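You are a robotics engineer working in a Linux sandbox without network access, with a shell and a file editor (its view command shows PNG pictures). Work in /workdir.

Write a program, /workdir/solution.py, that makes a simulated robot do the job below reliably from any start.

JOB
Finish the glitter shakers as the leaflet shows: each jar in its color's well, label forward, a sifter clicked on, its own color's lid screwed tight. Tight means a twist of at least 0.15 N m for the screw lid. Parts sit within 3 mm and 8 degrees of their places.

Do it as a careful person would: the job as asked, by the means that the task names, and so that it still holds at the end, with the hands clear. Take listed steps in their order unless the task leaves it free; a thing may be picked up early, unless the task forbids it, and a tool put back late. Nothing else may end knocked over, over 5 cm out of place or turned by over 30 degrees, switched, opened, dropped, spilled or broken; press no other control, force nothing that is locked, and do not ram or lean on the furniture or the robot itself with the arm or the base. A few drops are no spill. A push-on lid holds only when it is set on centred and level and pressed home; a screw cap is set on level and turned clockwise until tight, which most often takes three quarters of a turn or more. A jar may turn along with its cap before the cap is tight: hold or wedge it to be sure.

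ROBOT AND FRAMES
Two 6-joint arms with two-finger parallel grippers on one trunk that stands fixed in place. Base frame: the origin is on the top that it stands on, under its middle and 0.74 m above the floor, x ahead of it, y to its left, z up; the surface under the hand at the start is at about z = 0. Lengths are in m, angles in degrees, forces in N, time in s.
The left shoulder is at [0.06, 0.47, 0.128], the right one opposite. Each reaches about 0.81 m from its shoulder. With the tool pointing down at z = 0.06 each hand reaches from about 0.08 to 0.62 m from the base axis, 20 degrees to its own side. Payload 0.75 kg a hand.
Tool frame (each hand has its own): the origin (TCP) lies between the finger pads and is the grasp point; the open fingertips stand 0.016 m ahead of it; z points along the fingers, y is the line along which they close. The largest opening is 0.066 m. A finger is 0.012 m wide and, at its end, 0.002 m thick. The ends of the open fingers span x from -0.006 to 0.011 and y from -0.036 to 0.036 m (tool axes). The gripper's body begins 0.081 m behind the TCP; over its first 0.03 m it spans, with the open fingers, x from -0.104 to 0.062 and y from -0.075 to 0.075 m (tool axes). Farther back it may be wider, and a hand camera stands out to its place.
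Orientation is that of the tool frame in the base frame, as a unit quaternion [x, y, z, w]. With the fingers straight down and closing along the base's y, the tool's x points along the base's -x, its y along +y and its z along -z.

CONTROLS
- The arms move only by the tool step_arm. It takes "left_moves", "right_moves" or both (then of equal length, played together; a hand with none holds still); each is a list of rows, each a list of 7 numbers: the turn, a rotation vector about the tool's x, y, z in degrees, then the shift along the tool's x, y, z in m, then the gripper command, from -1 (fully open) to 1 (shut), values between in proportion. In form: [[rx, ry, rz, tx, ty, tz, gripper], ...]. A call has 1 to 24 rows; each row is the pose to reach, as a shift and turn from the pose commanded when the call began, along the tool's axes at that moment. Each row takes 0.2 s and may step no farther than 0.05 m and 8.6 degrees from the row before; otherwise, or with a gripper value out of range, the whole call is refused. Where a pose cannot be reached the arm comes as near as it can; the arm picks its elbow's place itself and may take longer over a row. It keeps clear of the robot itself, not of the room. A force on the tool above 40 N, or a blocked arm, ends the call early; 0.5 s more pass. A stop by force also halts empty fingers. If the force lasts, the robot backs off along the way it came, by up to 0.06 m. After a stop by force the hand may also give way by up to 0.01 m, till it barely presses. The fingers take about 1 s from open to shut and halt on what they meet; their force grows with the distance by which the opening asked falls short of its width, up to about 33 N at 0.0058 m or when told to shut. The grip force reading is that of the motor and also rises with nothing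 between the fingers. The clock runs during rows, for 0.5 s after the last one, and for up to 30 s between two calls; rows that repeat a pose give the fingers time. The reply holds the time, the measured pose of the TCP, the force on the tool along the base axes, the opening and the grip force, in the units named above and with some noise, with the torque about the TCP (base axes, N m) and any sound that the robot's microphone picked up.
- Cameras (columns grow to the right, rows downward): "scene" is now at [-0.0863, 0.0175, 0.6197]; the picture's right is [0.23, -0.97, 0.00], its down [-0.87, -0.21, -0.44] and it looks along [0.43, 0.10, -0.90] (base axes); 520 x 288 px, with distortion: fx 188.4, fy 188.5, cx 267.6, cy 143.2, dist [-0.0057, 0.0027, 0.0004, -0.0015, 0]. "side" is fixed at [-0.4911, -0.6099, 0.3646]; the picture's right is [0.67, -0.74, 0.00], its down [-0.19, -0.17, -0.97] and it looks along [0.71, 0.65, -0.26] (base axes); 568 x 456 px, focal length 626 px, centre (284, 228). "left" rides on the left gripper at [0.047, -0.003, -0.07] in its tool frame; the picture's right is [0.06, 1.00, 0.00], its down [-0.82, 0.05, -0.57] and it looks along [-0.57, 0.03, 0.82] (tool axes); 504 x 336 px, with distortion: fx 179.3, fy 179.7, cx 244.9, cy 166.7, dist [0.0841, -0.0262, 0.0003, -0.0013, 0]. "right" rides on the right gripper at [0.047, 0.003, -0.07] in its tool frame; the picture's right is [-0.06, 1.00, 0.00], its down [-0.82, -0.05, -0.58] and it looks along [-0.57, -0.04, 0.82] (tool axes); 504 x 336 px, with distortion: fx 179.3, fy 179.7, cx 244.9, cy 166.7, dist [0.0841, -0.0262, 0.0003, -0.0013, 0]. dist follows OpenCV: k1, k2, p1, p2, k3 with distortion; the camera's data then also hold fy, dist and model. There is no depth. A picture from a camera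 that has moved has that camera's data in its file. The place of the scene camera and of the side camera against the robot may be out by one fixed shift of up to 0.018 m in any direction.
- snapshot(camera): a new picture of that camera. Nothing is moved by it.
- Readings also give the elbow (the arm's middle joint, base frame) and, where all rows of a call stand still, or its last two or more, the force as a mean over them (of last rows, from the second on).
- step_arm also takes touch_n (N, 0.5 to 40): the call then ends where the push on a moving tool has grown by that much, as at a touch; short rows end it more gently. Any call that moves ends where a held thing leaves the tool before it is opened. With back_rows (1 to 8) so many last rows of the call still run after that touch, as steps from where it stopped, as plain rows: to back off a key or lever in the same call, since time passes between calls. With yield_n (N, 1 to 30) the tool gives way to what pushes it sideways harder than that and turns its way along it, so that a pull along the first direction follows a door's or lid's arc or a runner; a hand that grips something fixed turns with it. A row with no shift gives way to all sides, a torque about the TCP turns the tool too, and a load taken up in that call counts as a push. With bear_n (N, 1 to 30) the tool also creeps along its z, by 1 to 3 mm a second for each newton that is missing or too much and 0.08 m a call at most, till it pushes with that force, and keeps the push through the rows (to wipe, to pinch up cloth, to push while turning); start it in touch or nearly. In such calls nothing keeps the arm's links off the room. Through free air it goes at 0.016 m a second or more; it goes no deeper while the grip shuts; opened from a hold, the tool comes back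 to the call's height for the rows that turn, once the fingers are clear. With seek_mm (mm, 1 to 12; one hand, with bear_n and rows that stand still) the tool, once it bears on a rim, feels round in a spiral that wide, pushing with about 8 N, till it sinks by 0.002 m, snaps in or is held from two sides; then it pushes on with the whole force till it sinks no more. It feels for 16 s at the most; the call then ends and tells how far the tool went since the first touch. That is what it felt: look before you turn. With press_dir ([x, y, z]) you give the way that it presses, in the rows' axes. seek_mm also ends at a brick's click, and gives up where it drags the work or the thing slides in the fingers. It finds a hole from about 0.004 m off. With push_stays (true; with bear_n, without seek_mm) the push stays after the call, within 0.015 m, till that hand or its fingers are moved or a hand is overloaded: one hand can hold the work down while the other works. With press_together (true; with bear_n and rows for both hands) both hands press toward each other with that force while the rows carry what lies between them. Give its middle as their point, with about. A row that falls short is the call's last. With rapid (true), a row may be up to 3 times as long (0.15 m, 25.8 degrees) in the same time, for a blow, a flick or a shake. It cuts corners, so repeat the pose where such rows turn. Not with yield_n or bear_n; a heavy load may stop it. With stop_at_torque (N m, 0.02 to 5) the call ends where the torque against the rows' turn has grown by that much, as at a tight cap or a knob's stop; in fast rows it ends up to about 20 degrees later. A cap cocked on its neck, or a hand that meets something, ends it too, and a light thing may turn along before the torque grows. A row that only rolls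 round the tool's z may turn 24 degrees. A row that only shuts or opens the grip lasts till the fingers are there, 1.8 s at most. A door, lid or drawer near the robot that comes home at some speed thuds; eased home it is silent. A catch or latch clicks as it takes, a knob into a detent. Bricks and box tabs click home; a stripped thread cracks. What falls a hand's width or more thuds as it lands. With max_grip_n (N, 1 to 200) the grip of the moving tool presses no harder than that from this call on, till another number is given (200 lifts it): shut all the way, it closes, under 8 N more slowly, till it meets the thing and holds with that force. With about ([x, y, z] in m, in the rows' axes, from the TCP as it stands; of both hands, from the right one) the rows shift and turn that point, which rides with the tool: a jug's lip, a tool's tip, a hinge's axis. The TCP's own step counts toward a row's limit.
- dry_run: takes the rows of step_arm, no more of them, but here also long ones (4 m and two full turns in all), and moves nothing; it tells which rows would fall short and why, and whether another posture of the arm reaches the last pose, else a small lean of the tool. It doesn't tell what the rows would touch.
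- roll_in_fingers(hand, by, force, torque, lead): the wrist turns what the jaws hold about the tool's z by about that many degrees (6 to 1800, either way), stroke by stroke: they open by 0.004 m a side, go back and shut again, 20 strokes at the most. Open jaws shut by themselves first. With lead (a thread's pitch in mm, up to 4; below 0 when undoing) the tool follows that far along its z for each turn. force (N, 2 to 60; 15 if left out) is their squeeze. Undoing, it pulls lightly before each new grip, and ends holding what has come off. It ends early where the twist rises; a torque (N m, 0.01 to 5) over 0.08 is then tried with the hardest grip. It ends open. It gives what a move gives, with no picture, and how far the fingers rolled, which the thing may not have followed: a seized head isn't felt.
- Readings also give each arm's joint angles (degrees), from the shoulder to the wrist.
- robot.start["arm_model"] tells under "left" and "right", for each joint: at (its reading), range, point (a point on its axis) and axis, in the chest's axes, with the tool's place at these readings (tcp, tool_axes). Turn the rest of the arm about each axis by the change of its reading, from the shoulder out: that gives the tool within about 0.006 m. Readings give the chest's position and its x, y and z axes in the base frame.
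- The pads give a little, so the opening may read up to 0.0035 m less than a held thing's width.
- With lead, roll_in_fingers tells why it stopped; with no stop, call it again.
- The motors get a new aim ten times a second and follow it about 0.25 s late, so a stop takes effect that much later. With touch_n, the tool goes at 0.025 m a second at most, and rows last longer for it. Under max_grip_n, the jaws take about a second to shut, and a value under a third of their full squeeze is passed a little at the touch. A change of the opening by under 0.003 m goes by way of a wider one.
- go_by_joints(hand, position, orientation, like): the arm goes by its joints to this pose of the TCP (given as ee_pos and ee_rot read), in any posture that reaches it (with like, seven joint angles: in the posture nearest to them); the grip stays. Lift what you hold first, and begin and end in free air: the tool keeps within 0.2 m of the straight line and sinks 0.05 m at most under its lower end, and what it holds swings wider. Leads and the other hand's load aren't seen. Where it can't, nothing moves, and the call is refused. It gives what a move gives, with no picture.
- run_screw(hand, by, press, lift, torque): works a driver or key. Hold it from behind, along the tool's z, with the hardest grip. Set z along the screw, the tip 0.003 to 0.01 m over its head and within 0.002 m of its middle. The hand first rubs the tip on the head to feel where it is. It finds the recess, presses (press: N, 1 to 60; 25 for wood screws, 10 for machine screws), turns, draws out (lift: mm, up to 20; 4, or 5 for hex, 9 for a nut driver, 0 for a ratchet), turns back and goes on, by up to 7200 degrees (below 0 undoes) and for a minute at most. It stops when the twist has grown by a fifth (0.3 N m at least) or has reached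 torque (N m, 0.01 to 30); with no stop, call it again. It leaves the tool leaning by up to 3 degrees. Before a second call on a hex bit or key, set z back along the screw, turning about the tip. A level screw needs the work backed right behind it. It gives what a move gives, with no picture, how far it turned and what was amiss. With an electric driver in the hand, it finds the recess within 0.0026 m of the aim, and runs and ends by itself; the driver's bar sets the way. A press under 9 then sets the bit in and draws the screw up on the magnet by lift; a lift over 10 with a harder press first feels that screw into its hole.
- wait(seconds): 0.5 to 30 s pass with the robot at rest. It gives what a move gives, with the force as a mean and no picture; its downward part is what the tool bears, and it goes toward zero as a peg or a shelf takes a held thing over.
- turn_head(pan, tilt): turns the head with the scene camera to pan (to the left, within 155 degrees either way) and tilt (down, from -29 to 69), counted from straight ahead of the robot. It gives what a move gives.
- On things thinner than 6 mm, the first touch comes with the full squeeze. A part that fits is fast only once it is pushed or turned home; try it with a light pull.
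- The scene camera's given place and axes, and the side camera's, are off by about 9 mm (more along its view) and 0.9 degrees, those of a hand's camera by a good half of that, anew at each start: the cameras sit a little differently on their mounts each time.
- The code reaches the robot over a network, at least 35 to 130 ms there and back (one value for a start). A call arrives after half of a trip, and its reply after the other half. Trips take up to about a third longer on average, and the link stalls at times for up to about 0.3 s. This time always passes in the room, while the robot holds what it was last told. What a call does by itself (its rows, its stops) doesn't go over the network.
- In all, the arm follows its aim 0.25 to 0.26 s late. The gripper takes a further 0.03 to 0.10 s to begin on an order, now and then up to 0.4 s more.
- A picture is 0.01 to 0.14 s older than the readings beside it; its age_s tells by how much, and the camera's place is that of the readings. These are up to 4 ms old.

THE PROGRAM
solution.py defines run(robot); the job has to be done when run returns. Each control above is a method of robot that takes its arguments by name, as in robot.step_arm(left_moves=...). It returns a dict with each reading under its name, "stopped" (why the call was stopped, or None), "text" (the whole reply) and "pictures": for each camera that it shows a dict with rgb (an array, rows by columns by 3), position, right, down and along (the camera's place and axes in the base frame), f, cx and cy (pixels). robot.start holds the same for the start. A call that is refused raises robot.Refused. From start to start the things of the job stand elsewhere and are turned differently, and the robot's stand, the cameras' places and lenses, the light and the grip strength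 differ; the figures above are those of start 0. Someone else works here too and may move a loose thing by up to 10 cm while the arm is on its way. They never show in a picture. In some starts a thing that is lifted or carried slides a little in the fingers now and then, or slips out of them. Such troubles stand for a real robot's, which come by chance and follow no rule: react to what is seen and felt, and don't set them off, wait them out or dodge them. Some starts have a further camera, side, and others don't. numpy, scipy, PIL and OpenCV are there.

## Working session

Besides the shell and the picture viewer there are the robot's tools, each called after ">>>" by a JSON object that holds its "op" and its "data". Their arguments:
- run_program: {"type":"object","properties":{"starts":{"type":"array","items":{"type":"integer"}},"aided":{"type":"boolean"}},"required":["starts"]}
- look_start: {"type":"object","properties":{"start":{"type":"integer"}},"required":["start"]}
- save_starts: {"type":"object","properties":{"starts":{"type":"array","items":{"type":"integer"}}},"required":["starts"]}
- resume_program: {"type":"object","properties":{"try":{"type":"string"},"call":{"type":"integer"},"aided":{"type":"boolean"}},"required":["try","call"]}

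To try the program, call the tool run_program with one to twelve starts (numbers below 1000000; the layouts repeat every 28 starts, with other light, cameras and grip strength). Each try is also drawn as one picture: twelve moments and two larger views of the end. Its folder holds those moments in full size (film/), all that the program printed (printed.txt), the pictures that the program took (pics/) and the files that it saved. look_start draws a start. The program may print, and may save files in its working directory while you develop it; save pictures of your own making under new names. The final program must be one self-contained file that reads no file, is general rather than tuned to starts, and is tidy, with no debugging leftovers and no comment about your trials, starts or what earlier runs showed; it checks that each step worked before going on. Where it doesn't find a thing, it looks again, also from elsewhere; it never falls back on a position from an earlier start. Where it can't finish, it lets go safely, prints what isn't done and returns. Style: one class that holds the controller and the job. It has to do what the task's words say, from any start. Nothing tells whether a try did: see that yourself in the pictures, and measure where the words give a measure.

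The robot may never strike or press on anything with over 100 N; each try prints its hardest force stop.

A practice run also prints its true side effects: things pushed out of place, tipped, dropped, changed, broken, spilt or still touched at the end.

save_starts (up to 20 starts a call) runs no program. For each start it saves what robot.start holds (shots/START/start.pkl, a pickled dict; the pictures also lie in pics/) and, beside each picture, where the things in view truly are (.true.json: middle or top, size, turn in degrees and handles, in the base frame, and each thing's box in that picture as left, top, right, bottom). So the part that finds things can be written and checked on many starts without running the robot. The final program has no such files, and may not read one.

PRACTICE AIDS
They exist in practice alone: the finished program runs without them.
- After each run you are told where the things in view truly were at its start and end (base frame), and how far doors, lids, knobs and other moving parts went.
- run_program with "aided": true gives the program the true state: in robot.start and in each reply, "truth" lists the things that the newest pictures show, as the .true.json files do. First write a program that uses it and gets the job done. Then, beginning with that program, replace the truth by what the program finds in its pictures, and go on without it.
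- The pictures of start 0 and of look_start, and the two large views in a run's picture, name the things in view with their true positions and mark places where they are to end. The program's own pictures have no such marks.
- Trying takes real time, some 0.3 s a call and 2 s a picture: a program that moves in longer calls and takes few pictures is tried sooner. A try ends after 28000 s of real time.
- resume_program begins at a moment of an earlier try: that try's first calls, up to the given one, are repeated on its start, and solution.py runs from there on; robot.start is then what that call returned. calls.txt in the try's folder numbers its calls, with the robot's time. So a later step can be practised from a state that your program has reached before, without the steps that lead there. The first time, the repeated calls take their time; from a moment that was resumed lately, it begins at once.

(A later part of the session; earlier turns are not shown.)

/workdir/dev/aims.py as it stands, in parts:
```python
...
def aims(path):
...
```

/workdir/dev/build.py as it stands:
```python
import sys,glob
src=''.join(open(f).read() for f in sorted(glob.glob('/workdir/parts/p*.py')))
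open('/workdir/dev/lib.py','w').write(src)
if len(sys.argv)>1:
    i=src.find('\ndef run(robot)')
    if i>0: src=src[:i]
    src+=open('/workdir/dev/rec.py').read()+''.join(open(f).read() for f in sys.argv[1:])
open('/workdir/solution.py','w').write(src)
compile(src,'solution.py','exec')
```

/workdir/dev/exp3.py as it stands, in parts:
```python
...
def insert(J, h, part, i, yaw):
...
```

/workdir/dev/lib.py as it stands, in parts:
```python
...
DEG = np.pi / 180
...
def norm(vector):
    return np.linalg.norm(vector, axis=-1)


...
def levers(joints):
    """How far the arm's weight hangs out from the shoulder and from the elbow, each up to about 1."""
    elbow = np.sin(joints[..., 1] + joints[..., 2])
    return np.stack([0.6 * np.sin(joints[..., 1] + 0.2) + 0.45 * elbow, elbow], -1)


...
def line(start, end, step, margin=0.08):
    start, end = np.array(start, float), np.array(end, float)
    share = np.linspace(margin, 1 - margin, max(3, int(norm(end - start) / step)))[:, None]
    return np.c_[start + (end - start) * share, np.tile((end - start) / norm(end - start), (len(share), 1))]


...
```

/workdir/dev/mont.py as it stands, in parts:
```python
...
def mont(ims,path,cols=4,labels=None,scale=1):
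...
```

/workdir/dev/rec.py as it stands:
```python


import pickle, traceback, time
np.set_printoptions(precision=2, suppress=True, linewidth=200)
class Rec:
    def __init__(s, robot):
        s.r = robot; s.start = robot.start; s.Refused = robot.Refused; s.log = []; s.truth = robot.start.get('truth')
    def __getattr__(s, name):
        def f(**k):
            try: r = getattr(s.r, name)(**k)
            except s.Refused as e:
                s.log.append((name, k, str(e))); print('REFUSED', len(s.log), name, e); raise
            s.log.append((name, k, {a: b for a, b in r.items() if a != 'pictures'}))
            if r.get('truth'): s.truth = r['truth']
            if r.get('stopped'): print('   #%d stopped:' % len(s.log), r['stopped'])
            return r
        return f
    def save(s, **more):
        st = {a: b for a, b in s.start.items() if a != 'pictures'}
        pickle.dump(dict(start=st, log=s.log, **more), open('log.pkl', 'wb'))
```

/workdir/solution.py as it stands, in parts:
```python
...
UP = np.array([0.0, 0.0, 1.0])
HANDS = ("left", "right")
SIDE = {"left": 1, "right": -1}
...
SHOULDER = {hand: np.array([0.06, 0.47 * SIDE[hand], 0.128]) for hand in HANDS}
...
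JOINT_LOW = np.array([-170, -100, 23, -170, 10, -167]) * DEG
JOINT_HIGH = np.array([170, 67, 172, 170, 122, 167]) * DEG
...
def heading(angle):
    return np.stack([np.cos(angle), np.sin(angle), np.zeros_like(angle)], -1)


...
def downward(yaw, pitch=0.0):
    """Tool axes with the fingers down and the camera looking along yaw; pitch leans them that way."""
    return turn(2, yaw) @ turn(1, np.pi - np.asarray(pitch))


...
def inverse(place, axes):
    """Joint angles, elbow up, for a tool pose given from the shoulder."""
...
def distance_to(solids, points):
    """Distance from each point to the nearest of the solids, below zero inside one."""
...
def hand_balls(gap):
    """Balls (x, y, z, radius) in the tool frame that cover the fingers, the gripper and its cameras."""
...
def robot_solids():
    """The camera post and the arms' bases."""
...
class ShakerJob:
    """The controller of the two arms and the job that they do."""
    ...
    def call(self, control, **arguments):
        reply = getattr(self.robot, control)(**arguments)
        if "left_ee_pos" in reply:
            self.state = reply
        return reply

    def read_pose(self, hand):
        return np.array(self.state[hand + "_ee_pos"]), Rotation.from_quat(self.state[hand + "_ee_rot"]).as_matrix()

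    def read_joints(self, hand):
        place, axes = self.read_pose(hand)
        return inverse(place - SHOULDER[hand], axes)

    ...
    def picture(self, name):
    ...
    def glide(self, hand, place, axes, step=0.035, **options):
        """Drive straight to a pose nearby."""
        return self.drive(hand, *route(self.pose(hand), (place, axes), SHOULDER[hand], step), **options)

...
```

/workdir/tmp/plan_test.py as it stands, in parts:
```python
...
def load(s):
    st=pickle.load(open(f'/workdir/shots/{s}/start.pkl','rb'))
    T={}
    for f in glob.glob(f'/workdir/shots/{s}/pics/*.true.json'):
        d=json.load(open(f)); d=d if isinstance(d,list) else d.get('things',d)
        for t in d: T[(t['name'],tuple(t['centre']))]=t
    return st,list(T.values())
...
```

```bash
cd /workdir && cat > dev/plot.py <<'E'
import cv2,numpy as np
COL=dict(r=(220,0,0),b=(0,0,230),g=(0,150,0),k=(0,0,0),m=(200,0,200),c=(0,170,170))
def panel(series,xl=None,yl=None,size=(260,200),title='',line=False):
    W,H=size; im=np.full((H,W,3),255,np.uint8)
    xs=np.concatenate([s[0] for s in series]); ys=np.concatenate([s[1] for s in series])
    xl=xl or (xs.min(),xs.max()+1e-9); yl=yl or (ys.min(),ys.max()+1e-9)
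    P=lambda x,y:(int(30+(x-xl[0])/(xl[1]-xl[0])*(W-36)),int(H-14-(y-yl[0])/(yl[1]-yl[0])*(H-22)))
    for y in np.linspace(*yl,5): cv2.line(im,P(xl[0],y),P(xl[1],y),(215,)*3); cv2.putText(im,'%.3g'%y,(0,P(0,y)[1]+3),0,.3,(0,0,0))
    for x in np.linspace(*xl,3): cv2.putText(im,'%.3g'%x,(P(x,0)[0]-14,H-3),0,.3,(0,0,0))
    for s in series:
        pts=[P(x,y) for x,y in zip(s[0],s[1])]
        for k,p in enumerate(pts): cv2.circle(im,p,int(s[3][k]) if len(s)>3 else 2,COL[s[2]],-1)
        if line: cv2.polylines(im,[np.array(pts)],False,COL[s[2]])
    cv2.putText(im,title,(40,12),0,.4,(0,0,0)); return im
E
cat > tmp/lagfit.py <<'E'
import sys; sys.path.insert(0,'dev')
from aims import *
from plot import *; from mont import mont
ims=[]
for r,(run,h) in enumerate([('008_start1','left'),('008_start1','right'),('008_start6','right'),('008_start19','left')]):
    A=[a for a in aims(f'runs/{run}/log.pkl') if a.h==h]
    for j in range(6):
        X=[]
        for p,a in zip(A,A[1:]):
            d=a.rd[j]-p.rd[j]
            if a.moved and abs(d)>0.15 and norm(a.F)<5:
                lv=levers(a.rd*DEG); X.append([lv[0] if j<2 else lv[1] if j==2 else a.n,a.aim[j]-a.rd[j],np.sign(d),a.rows])
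        X=np.array(X)
        ims.append(panel([(X[m,0],X[m,1],c,np.where(X[m,3]>5,1,2)) for m,c in((X[:,2]>0,'r'),(X[:,2]<0,'b'))],yl=((-2.6,.6) if j==1 else(-1.4,.6) if j==2 else (-.6,.6)),title=f'{run} {h} j{j+1}'))
mont(ims,'tmp/a.png',6)
E
python3 tmp/lagfit.py && echo ok
```

```text
ok
```

View /workdir/tmp/a.png

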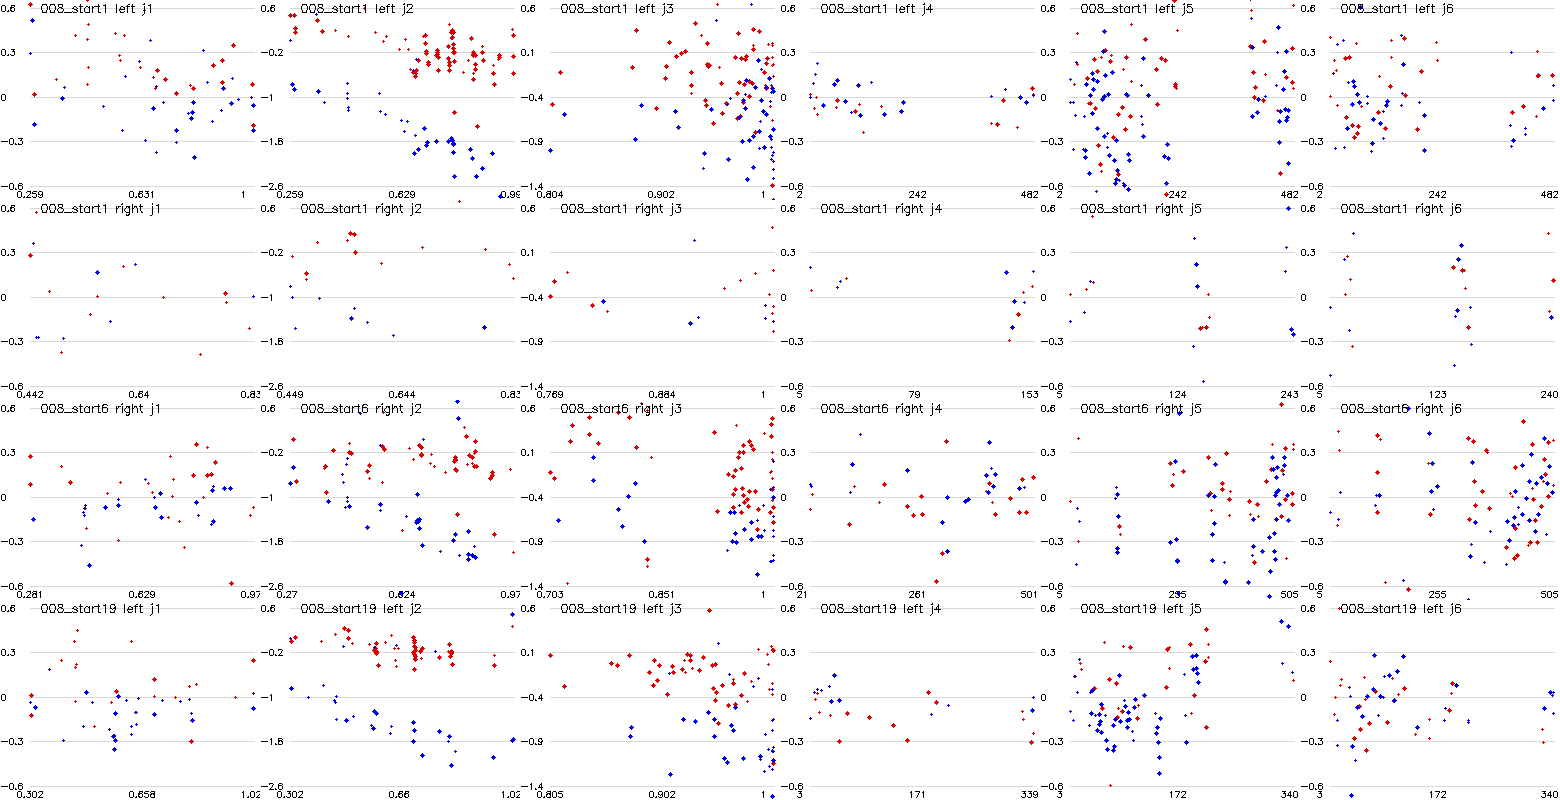

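```bash
cd /workdir && python3 dev/aims.py runs/008_start1/log.pkl left 30 80 | cut -c1-200; python3 - <<'E'
import pickle
L=pickle.load(open('/workdir/runs/008_start1/log.pkl','rb'))['log']
print(L[45][2]['text']); print({k:v for k,v in L[45][2].items() if k not in('text','truth')})
E
```

```text
30 3.2 0 daim [0. 0. 0. 0. 0. 0.] drd [ 0.02  0.01 -0.01 -0.   -0.    0.02] lag [ 0.6  -0.14 -0.66 -0.22  0.17  0.39] [-0.4  0.3 -0.3]
31 1.0 1 daim [0. 0. 0. 0. 0. 0.] drd [ 0.08 -0.03  0.03 -0.16 -0.03  0.01] lag [ 0.52 -0.11 -0.69 -0.06  0.2   0.38] [-0.8 -0.1 -1. ]
32 3.7 15 daim [-70.58  12.69  -1.08  -0.   -12.21  -7.49] drd [-70.2   12.49  -0.79  -0.01 -11.65  -7.49] lag [ 0.14  0.09 -0.98 -0.04 -0.35  0.38] [-2.7  1.3 -0.5]
33 3.4 14 daim [-51.23  11.26  -1.37  -0.11  -8.81  -4.83] drd [-50.71  11.93  -2.82  -0.12  -9.03  -4.11] lag [-0.38 -0.58  0.46 -0.03 -0.13 -0.34] [-0.1 -0.4  1.8]
35 1.2 2 daim [ 0.03  0.95  2.08 -0.   -3.14  0.  ] drd [-0.02  0.9   2.12  0.04 -2.86 -0.14] lag [-0.33 -0.52  0.42 -0.07 -0.41 -0.2 ] [-0.6 -0.8  0.8]
36 1.4 4 daim [-0.02  3.24  3.92 -0.09 -7.33  0.71] drd [-0.14  3.06  4.   -0.07 -7.37  0.25] lag [-0.21 -0.34  0.34 -0.09 -0.36  0.26] [ 0.8 -0.9  0.8]
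38 1.9 1 daim [0. 0. 0. 0. 0. 0.] drd [-0.02 -0.03  0.41 -0.11 -0.45  0.4 ] lag [-0.19 -0.31 -0.07  0.02  0.09 -0.14] [0.6 0.1 4.4]
39 1.4 4 daim [ 0.7  -3.49 -4.03  0.    5.73 -0.52] drd [ 0.33 -1.87 -3.35  0.12  5.69 -0.45] lag [ 0.18 -1.94 -0.75 -0.1   0.13 -0.21] [ 0.4 -0.3 -2.6]
41 3.1 12 daim [ -3.84  19.02 -32.2   -0.08  14.84 -44.48] drd [ -3.5   17.66 -32.86  -0.13  15.01 -44.79] lag [-0.16 -0.58 -0.09 -0.05 -0.04  0.1 ] [0.  0.4 0.3]
43 1.2 2 daim [ 0.57  0.25  0.84  0.   -1.25  0.55] drd [ 0.04  0.35  0.42 -0.   -0.77  0.38] lag [ 0.37 -0.68  0.33 -0.05 -0.52  0.27] [-0.2  0.1  0.4]
44 1.0 2 daim [ 0.05 -1.47  0.16  0.   -0.21  0.  ] drd [ 0.13 -0.03  0.94 -0.   -0.91  0.24] lag [ 0.29 -2.12 -0.45 -0.05  0.18  0.02] [ 2.7 -4.1 -1.1]
45 1.1 2 daim [-0.53 -0.07 -1.11 -0.    0.58  0.  ] drd [-0.05 -0.04 -0.77  0.    0.81 -0.05] lag [-0.2  -2.16 -0.79 -0.05 -0.04  0.07] [ 0.4  0.1 -2.5]
46 1.0 2 daim [-0.   -0.05  0.7   0.   -0.25 -0.  ] drd [-0.13 -0.14  0.13  0.07 -0.3  -0.02] lag [-0.07 -2.07 -0.22 -0.12  0.01  0.09] [ 1.  -2.6 -1.1]
47 1.0 2 daim [ 0.5  1.5  0.  -0.   0.   0. ] drd [ 0.22  0.05 -0.04 -0.   -0.01 -0.01] lag [ 0.21 -0.61 -0.18 -0.12  0.02  0.1 ] [-0.8  1.6 -0.7]
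48 1.0 2 daim [-0.51  0.   -0.    0.    0.    0.  ] drd [-0.14  0.03  0.01 -0.03  0.12  0.09] lag [-0.16 -0.64 -0.19 -0.08 -0.11  0.01] [-0.1 -0.2  0.5]
50 1.5 4 daim [ 0.45  0.59  1.69 -0.   -2.26  0.  ] drd [ 0.1   0.19  1.75  0.06 -2.26  0.2 ] lag [ 0.19 -0.24 -0.25 -0.15 -0.11 -0.19] [ 0.  -0.9  0.4]
51 1.6 5 daim [-0.41  0.59  1.33 -0.   -1.91 -0.17] drd [ 0.02  0.54  1.54 -0.06 -2.18 -0.31] lag [-0.23 -0.2  -0.47 -0.09  0.16 -0.05] [ 0.5 -0.5  0.2]
52 1.3 3 daim [-0.01  0.32  0.62  0.   -0.94  0.  ] drd [-0.14  0.39  0.38  0.1  -0.83 -0.16] lag [-0.11 -0.26 -0.23 -0.19  0.05  0.11] [ 0.7 -1.2  1.2]
53 1.2 3 daim [ 0.42  0.17  0.3   0.   -0.46 -0.  ] drd [ 0.05  0.11  0.43 -0.   -0.53  0.05] lag [ 0.26 -0.2  -0.36 -0.19  0.12  0.06] [-0.2 -0.5  2.4]
54 1.0 1 daim [0. 0. 0. 0. 0. 0.] drd [ 0.15  0.03  0.03 -0.27 -0.03  0.33] lag [ 0.12 -0.23 -0.39  0.08  0.14 -0.27] [-0.3  1.1  0.9]
55 1.6 5 daim [ 0.   -4.22 -8.02 -0.    9.85  0.  ] drd [-0.07 -2.34 -7.56  0.04  9.74 -0.35] lag [ 0.19 -2.11 -0.84  0.04  0.25  0.07] [-0.2 -0.5 -1.3]
57 1.2 1 daim [0. 0. 0. 0. 0. 0.] drd [ 0.02 -0.06 -0.11 -0.03  0.33  0.02] lag [ 0.17 -2.05 -0.73  0.07 -0.08  0.06] [-0.2 -0.7 -2.3]
58 4.2 18 daim [-18.97 -56.97  76.03   0.09 -16.38  45.72] drd [-19.09 -59.03  75.     0.23 -15.82  45.41] lag [ 0.29  0.02  0.29 -0.07 -0.64  0.36] [0.4 0.  2.1]
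60 1.3 2 daim [ 0.73  1.65  2.93 -0.18 -4.44  0.39] drd [ 0.4   1.2   3.42  0.08 -4.86  0.05] lag [ 0.62  0.46 -0.2  -0.33 -0.21  0.7 ] [-0.4 -0.8  1.3]
61 1.4 4 daim [  0.22   5.7    5.05  -0.07 -10.46   0.23] drd [  0.83   5.69   5.35  -0.5  -10.78   1.18] lag [ 0.01  0.47 -0.49  0.11  0.11 -0.24] [ 1.  -0.2  0.4]
62 1.0 2 daim [-0.36  0.15 -0.72  0.11  0.46 -0.59] drd [-0.14  0.46 -0.21  0.24  0.39 -0.85] lag [-0.21  0.16 -1.   -0.02  0.18  0.01] [-0.5  2.6 -1. ]
63 1.1 2 daim [-0.19 -1.71 -0.15 -0.    0.   -0.  ] drd [-0.21 -0.68 -0.56  0.07  0.5  -0.1 ] lag [-0.18 -0.87 -0.59 -0.09 -0.32  0.12] [ 0.6  0.3 -2.3]
64 1.0 2 daim [-0.06  1.58  0.59  0.   -0.22  0.  ] drd [ 0.01  0.48  0.01 -0.08 -0.08  0.32] lag [-0.26  0.23 -0.01 -0.01 -0.47 -0.2 ] [-0.3 -0.3  0.7]
66 1.6 1 daim [0. 0. 0. 0. 0. 0.] drd [-0.1   0.08  0.01  0.1  -0.01 -0.16] lag [-0.15  0.16 -0.01 -0.11 -0.46 -0.04] [ 0.1 -0.7  3.7]
67 1.2 3 daim [ 0.   -5.32 -4.05 -0.    7.87  0.  ] drd [-0.66 -4.38 -3.57 -0.08  7.87 -0.64] lag [ 0.51 -0.78 -0.5  -0.03 -0.45  0.6 ] [ 0.8  0.3 -3.1]
69 3.2 12 daim [  5.68  25.07 -32.51   0.     8.35  66.83] drd [  5.76  24.12 -31.8   -0.     7.63  66.76] lag [ 0.43  0.16 -1.21 -0.03  0.27  0.67] [-0.8  2.4 -0.3]
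70 2.8 11 daim [  5.41  24.5  -30.99  -0.     6.67  60.  ] drd [  5.76  24.6  -31.83  -0.01   7.45  60.73] lag [ 0.08  0.06 -0.37 -0.01 -0.5  -0.06] [-0.1  0.1  0.6]
72 1.2 2 daim [-0.41  0.43  0.99  0.   -1.63  0.  ] drd [-0.08  0.33  1.27  0.01 -2.12 -0.08] lag [-0.25  0.16 -0.65 -0.02 -0.02  0.02] [ 0.4 -0.1  0.1]
74 1.5 4 daim [ 0.    0.81  1.36  0.   -2.06  0.  ] drd [ 0.12  0.89  1.19  0.11 -2.38  0.09] lag [-0.36  0.07 -0.48 -0.13  0.31 -0.08] [ 2.1 -0.8  1. ]
75 1.4 4 daim [-0.02  0.71  1.23 -0.01 -1.94  0.  ] drd [ 0.01  0.58  1.45  0.11 -2.08 -0.03] lag [-0.39  0.2  -0.69 -0.24  0.44 -0.05] [ 1.5 -1.1  1.7]
76 1.2 3 daim [ 0.    0.38  0.57 -0.   -0.96  0.  ] drd [-0.02  0.72  0.06 -0.   -0.52  0.09] lag [-0.37 -0.13 -0.18 -0.24  0.01 -0.15] [ 0.6 -1.3  0.7]
77 1.0 2 daim [ 0.   -1.49  0.28  0.   -0.48  0.  ] drd [ 0.01 -0.06  0.16 -0.05 -0.2  -0.09] lag [-0.38 -1.56 -0.05 -0.18 -0.27 -0.06] [ 1.8 -1.8 -1.1]
78 1.0 1 daim [0. 0. 0. 0. 0. 0.] drd [-0.27  0.02  0.39  0.   -0.41 -0.05] lag [-0.11 -1.59 -0.44 -0.19  0.14 -0.01] [ 1.2 -1.  -0.7]
79 1.6 5 daim [ 0.   -3.07 -7.02 -0.    9.56  0.  ] drd [-0.04 -2.92 -6.27 -0.16  9.39  0.1 ] lag [-0.07 -1.74 -1.19 -0.03  0.32 -0.11] [ 0.4 -0.3 -1.7]
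time: 87.9
left_ee_pos: [0.3555, 0.0521, 0.0986]
left_ee_rot: [-0.035, 0.999, -0.004, 0.002]
left_wrist_force: [1.0, -2.6, -1.1]
left_torque: [-0.04, 0.02, -0.03]
left_finger_gap: 0.0401
left_grip_force: 27.9
left_joint angles: [54.7, 33.2, 0.0, 66.0, 0.2, 80.3, 58.6]
left_elbow: [0.184, 0.2951, 0.3461]
right_ee_pos: [0.1538, -0.7497, 0.2504]
right_ee_rot: [0.561, 0.827, -0.012, -0.013]
right_wrist_force: [0.3, -1.0, -0.1]
right_torque: [-0.02, 0.02, -0.01]
right_finger_gap: 0.066
right_grip_force: 0.1
right_joint angles: [-70.1, -11.8, 0.0, 98.8, -2.0, 93.5, -2.0]
right_elbow: [0.0591, -0.4669, 0.4341]
left joints allow a turn about the tool's z of: [230.0, -110.0]
chest position: [-0.0, 0.0, 0.1278]
chest axes: [[1.0, 0.0, 0.0], [0.0, 1.0, 0.0], [0.0, 0.0, 1.0]]
head pan, tilt: [0.1, 62.1]
{'stopped': None, 'time': 87.9, 'left_ee_pos': [0.3555, 0.0521, 0.0986], 'left_ee_rot': [-0.035, 0.999, -0.004, 0.002], 'left_wrist_force': [1.0, -2.6, -1.1], 'left_torque': [-0.04, 0.02, -0.03], 'left_finger_gap': 0.0401, 'left_grip_force': 27.9, 'left_joint angles': [54.7, 33.2, 0.0, 66.0, 0.2, 80.3, 58.6], 'left_elbow': [0.184, 0.2951, 0.3461], 'right_ee_pos': [0.1538, -0.7497, 0.2504], 'right_ee_rot': [0.561, 0.827, -0.012, -0.013], 'right_wrist_force': [0.3, -1.0, -0.1], 'right_torque': [-0.02, 0.02, -0.01], 'right_finger_gap': 0.066, 'right_grip_force': 0.1, 'right_joint angles': [-70.1, -11.8, 0.0, 98.8, -2.0, 93.5, -2.0], 'right_elbow': [0.0591, -0.4669, 0.4341], "left joints allow a turn about the tool's z of": [230.0, -110.0], 'chest position': [-0.0, 0.0, 0.1278], 'chest axes': [[1.0, 0.0, 0.0], [0.0, 1.0, 0.0], [0.0, 0.0, 1.0]], 'head pan, tilt': [0.1, 62.1]}
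```

```bash
cd /workdir && cat > tmp/t3.py <<'E'
import sys; sys.path.insert(0,'dev')
from aims import *
path='runs/008_start1/log.pkl'; h='left'
L=pickle.load(open(path,'rb'))['log']
A=[a for a in aims(path) if a.h==h]
for a in A:
    if 41<=a.n<=70:
        r=L[a.n-1][2]; j=np.array(r[h+'_joint angles']); q=np.array([-j[0],j[1],j[3],j[4],j[5],j[6]])
        print(a.n,'ik',a.rd,'joints',j,'t',a.t)
E
python3 tmp/t3.py | cut -c1-150 | head -24
```

```text
41 ik [-54.71  33.02  65.33  -0.13  81.46 -59.27] joints [54.7 33.   0.  65.4  0.1 81.4 59.2] t 83.6
43 ik [-54.67  33.37  65.75  -0.13  80.69 -58.89] joints [54.7 33.4  0.  65.8  0.1 80.7 58.8] t 84.8
44 ik [-54.54  33.34  66.69  -0.13  79.78 -58.64] joints [54.6 33.3  0.  66.7  0.1 79.8 58.6] t 85.8
45 ik [-54.58  33.3   65.92  -0.13  80.59 -58.69] joints [54.6 33.3  0.  66.   0.2 80.5 58.6] t 86.9
46 ik [-54.71  33.16  66.05  -0.06  80.28 -58.72] joints [54.7 33.2  0.  66.   0.2 80.3 58.6] t 87.9
47 ik [-54.49  33.21  66.01  -0.06  80.28 -58.72] joints [54.4 33.2  0.  66.1  0.2 80.2 58.6] t 88.9
48 ik [-54.63  33.23  66.02  -0.09  80.4  -58.63] joints [54.6 33.2  0.  66.1  0.2 80.3 58.5] t 89.9
50 ik [-54.54  33.42  67.77  -0.03  78.14 -58.43] joints [54.5 33.4  0.  67.8  0.1 78.1 58.4] t 91.4
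51 ik [-54.52  33.97  69.3   -0.09  75.96 -58.74] joints [54.5 34.   0.  69.3  0.1 76.  58.6] t 93.0
52 ik [-54.66  34.36  69.69   0.01  75.13 -58.9 ] joints [54.6 34.4  0.  69.7  0.1 75.2 58.7] t 94.3
53 ik [-54.61  34.46  70.11   0.01  74.6  -58.85] joints [54.6 34.5  0.  70.1  0.1 74.6 58.7] t 95.5
54 ik [-54.46  34.49  70.14  -0.26  74.57 -58.52] joints [54.5 34.6  0.  70.1  0.3 74.6 58.5] t 96.5
55 ik [-54.53  32.16  62.58  -0.22  84.31 -58.87] joints [54.5 32.2  0.  62.6  0.3 84.3 58.8] t 98.1
57 ik [-54.51  32.09  62.47  -0.25  84.64 -58.85] joints [54.5 32.1  0.  62.5  0.3 84.6 58.8] t 99.3
58 ik [-73.6  -26.94 137.47  -0.02  68.82 -13.44] joints [ 73.6 -26.9   0.  137.5   0.   68.8  13.3] t 103.5
60 ik [-73.2  -25.74 140.89   0.06  63.96 -13.38] joints [ 73.1 -25.8   0.  141.    0.   63.9  13.2] t 104.8
61 ik [-72.37 -20.05 146.24  -0.44  53.18 -12.21] joints [ 72.2 -19.9   0.  146.2   0.5  53.2  12. ] t 106.2
62 ik [-72.51 -19.58 146.02  -0.2   53.57 -13.06] joints [ 72.5 -19.6   0.  146.1   0.3  53.5  13. ] t 107.2
63 ik [-72.73 -20.26 145.47  -0.13  54.07 -13.16] joints [ 72.7 -20.2   0.  145.5   0.2  54.1  13.1] t 108.3
64 ik [-72.72 -19.78 145.48  -0.22  53.99 -12.85] joints [ 72.7 -19.7   0.  145.5   0.2  54.   12.8] t 109.3
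66 ik [-72.82 -19.7  145.48  -0.11  53.98 -13.01] joints [ 72.7 -19.7   0.  145.5   0.2  53.9  12.8] t 110.9
67 ik [-73.49 -24.08 141.92  -0.19  61.85 -13.65] joints [ 73.5 -24.2   0.  142.    0.2  61.8  13.7] t 112.1
69 ik [-67.72   0.04 110.11  -0.2   69.48  53.11] joints [ 67.7   0.    0.  110.2   0.1  69.4 -53.2] t 115.3
70 ik [-61.96  24.64  78.29  -0.21  76.92 113.85] joints [  62.    24.6    0.    78.5    0.1   76.7 -113.8] t 118.1
```

```bash
cd /workdir && cat > tmp/t4.py <<'E'
import sys; sys.path.insert(0,'dev')
from aims import *
from plot import *; from mont import mont
ims=[]
for path,h in (('runs/008_start1/log.pkl','left'),('runs/008_start6/log.pkl','right'),('runs/008_start19/log.pkl','left')):
    A=[a for a in aims(path) if a.h==h]
    X=np.array([[a.n,a.t,a.rows,*(a.aim-a.rd),*(a.rd-p.rd),*(a.aim-p.aim)] for p,a in zip(A,A[1:]) if a.moved and norm(a.F)<5])
    lag,drd,daim=X[:,3:9],X[:,9:15],X[:,15:21]
    idle=np.array([a.rd-p.rd for p,a in zip(A,A[1:]) if not a.moved]); print('idle std',idle.std(0)*1,len(idle))
    z=np.abs(daim).max(1)<1e-3; print('zero rows',z.sum(),drd[z].std(0))
    ims.append(panel([(lag[:,0],lag[:,5],'r')],(-1,1),(-1,1),title='lag j1 vs j6'))
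    ims.append(panel([(lag[:,2],lag[:,4],'r')],(-1.5,.7),(-1,1),title='lag j3 vs j5'))
    ims.append(panel([(X[:80,1],lag[:80,0],'r'),(X[:80,1],lag[:80,5],'b')],None,(-1,1),title='j1,j6 vs t',line=True))
    ims.append(panel([(X[:80,1],lag[:80,4],'r')],None,(-1,1),title='j5 vs t',line=True))
    ims.append(panel([(X[:,2],lag[:,4],'r')],None,(-1,1),title='j5 vs rows'))
    ims.append(panel([(np.clip(daim[:,4],-12,12),lag[:,4],'r')],None,(-1,1),title='j5 vs daim'))
    print([round(np.corrcoef(lag[1:,k],lag[:-1,k])[0,1],2) for k in range(6)],lag.std(0))
mont(ims,'tmp/a.png',6)
E
python3 tmp/t4.py
```

```text
idle std [0.02 0.02 0.03 0.02 0.03 0.02] 167
zero rows 20 [0.15 0.14 0.2  0.11 0.24 0.13]
[np.float64(0.53), np.float64(0.38), np.float64(0.29), np.float64(0.42), np.float64(0.43), np.float64(0.38)] [0.24 0.82 0.51 0.11 0.34 0.23]
idle std [0.03 0.03 0.04 0.03 0.03 0.04] 144
zero rows 36 [0.07 0.11 0.13 0.13 0.23 0.19]
[np.float64(0.72), np.float64(0.7), np.float64(0.86), np.float64(0.73), np.float64(0.91), np.float64(0.72)] [0.96 1.45 2.5  1.15 2.88 1.32]
idle std [0.02 0.03 0.04 0.03 0.04 0.03] 114
zero rows 17 [0.1  0.13 0.12 0.12 0.14 0.15]
[np.float64(0.61), np.float64(0.18), np.float64(0.55), np.float64(0.29), np.float64(0.6), np.float64(0.44)] [0.18 0.7  0.64 0.12 0.38 0.21]
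```

View /workdir/tmp/a.png

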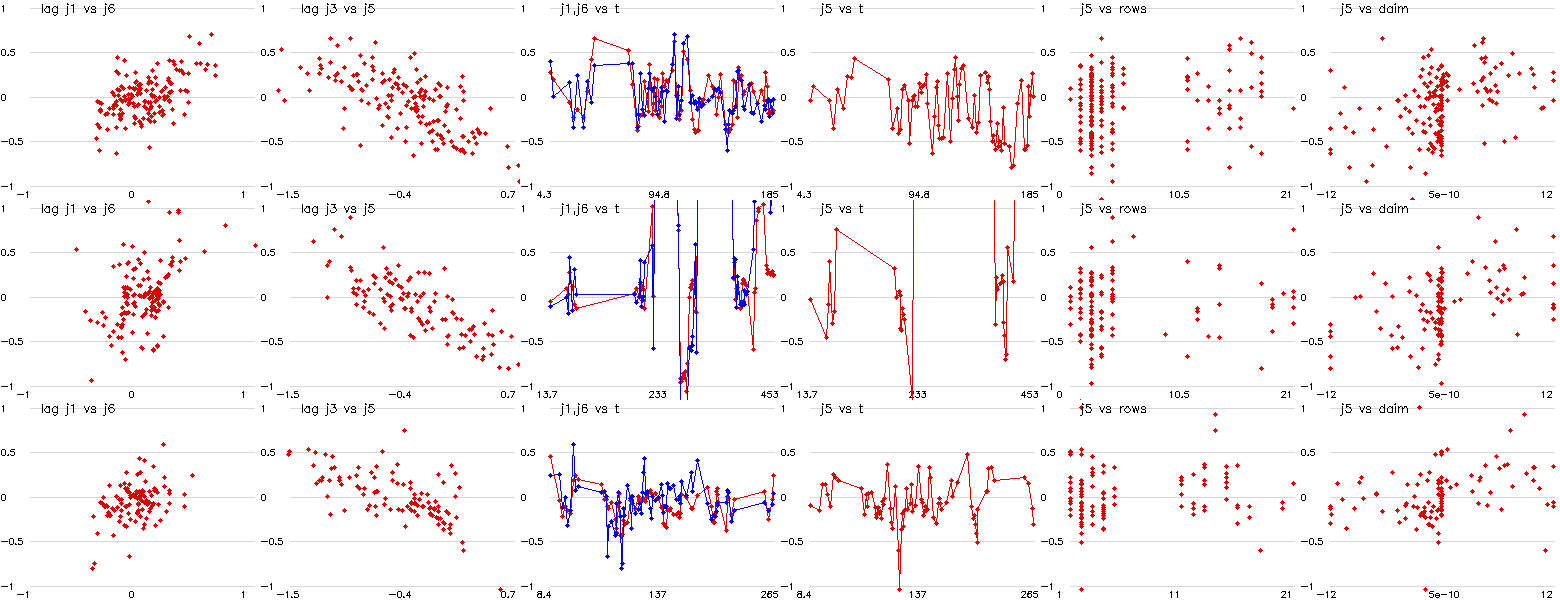

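```bash
cd /workdir && cat > dev/exp4.py <<'E'

SWEEP = ((-25, 0.34, 90), (0, 0.34, 90), (25, 0.34, 90), (50, 0.34, 90), (72, 0.34, 90), (76, 0.38, 0), (80, 0.35, -90),
         (55, 0.36, -90), (50, 0.43, 0), (30, 0.36, -90), (22, 0.43, 0), (5, 0.36, -90))
def sweep_pose(h, a, r, rel, z=0.22):
    az = -SIDE[h] * a * DEG
    return SHOULDER[h] * [1, 1, 0] + heading(az) * r + UP * z, downward(az - SIDE[h] * rel * DEG)
def main(J):
    for h in HANDS: J.glide(h, *sweep_pose(h, -70, 0.3, 0, 0.25))
    J.call('turn_head', pan=0, tilt=62); J.picture('scene')
    for h in HANDS:
        for s in SWEEP:
            J.glide(h, *sweep_pose(h, *s)); J.picture(h)
        J.glide(h, *sweep_pose(h, -70, 0.3, 0, 0.25))
    if int(abs(J.robot.start['left_ee_pos'][0]) * 1e4) % 3: return
    h = 'left'; p, a = sweep_pose(h, -10, 0.45, 0, 0.15); J.glide(h, p, a)
    def say(tag): print(tag, '%.1f' % J.state['time'], (J.read_pose(h)[0] - p) * 1000, J.read_joints(h) / DEG)
    Z = [0.] * 6 + [-1.]
    def mv(v, n=1, **k): J.call('step_arm', left_moves=[[0, 0, 0, *v, -1]] * n, **k)
    for k in range(8): mv([0, 0, 0]); say('zero')
    for k in range(3): J.call('wait', seconds=1); say('wait')
    for k in range(4): mv([0, 0, 0], 4); say('zero4')
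    for k in range(12): mv(np.array([.012, .012, 0]) * (-1) ** k); say('alt%d' % (k % 2))
    for k in range(12): mv(np.array([.012, .012, 0]) * (-1) ** k, 5); say('altR%d' % (k % 2))
    for k in range(8): mv(np.array([.012, .012, 0]) * (-1) ** k, 1, touch_n=30); say('altT%d' % (k % 2))
    for k in range(14): mv([-.001, .001, 0]); say('step')
    for k in range(8):
        J.call('go_by_joints', hand=h, position=(p + np.array([.012, .012, 0]) * (k % 2)).tolist(), orientation=Rotation.from_matrix(a).as_quat().tolist(), like=J.state[h + '_joint angles']); say('gbj%d' % (k % 2))
def run(robot):
    import sys
    so = sys.stdout; sys.stdout = open('out.txt', 'w')
    r = Rec(robot); J = ShakerJob(r)
    try: main(J)
    except Exception: traceback.print_exc(file=so); traceback.print_exc(file=sys.stdout)
    sys.stdout.close(); sys.stdout = so
    r.save(errors=J.errors)
E
python3 dev/build.py dev/exp4.py && python3 - <<'E'
exec(open('/workdir/solution.py').read())
for s in SWEEP:
    for h in HANDS:
        p,a=sweep_pose(h,*s); q=inverse(p-SHOULDER[h],a); b=hand_balls(.066); pts=p+b[:,:3]@a.T
        print(s,h,((q>JOINT_LOW)&(q<JOINT_HIGH)).all(),'%.3f'%(distance_to(robot_solids(),pts)-b[:,3]).min(),end=' | ')
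    print()
E
```

```text
(-25, 0.34, 90) left True 0.240 | (-25, 0.34, 90) right True 0.240 | 
(0, 0.34, 90) left True 0.240 | (0, 0.34, 90) right True 0.240 | 
(25, 0.34, 90) left True 0.240 | (25, 0.34, 90) right True 0.240 | 
(50, 0.34, 90) left True 0.240 | (50, 0.34, 90) right True 0.240 | 
(72, 0.34, 90) left True 0.141 | (72, 0.34, 90) right True 0.141 | 
(76, 0.38, 0) left True 0.133 | (76, 0.38, 0) right True 0.133 | 
(80, 0.35, -90) left True 0.136 | (80, 0.35, -90) right True 0.136 | 
(55, 0.36, -90) left True 0.259 | (55, 0.36, -90) right True 0.259 | 
(50, 0.43, 0) left True 0.314 | (50, 0.43, 0) right True 0.314 | 
(30, 0.36, -90) left True 0.259 | (30, 0.36, -90) right True 0.259 | 
(22, 0.43, 0) left True 0.340 | (22, 0.43, 0) right True 0.340 | 
(5, 0.36, -90) left True 0.259 | (5, 0.36, -90) right True 0.259 | 
```

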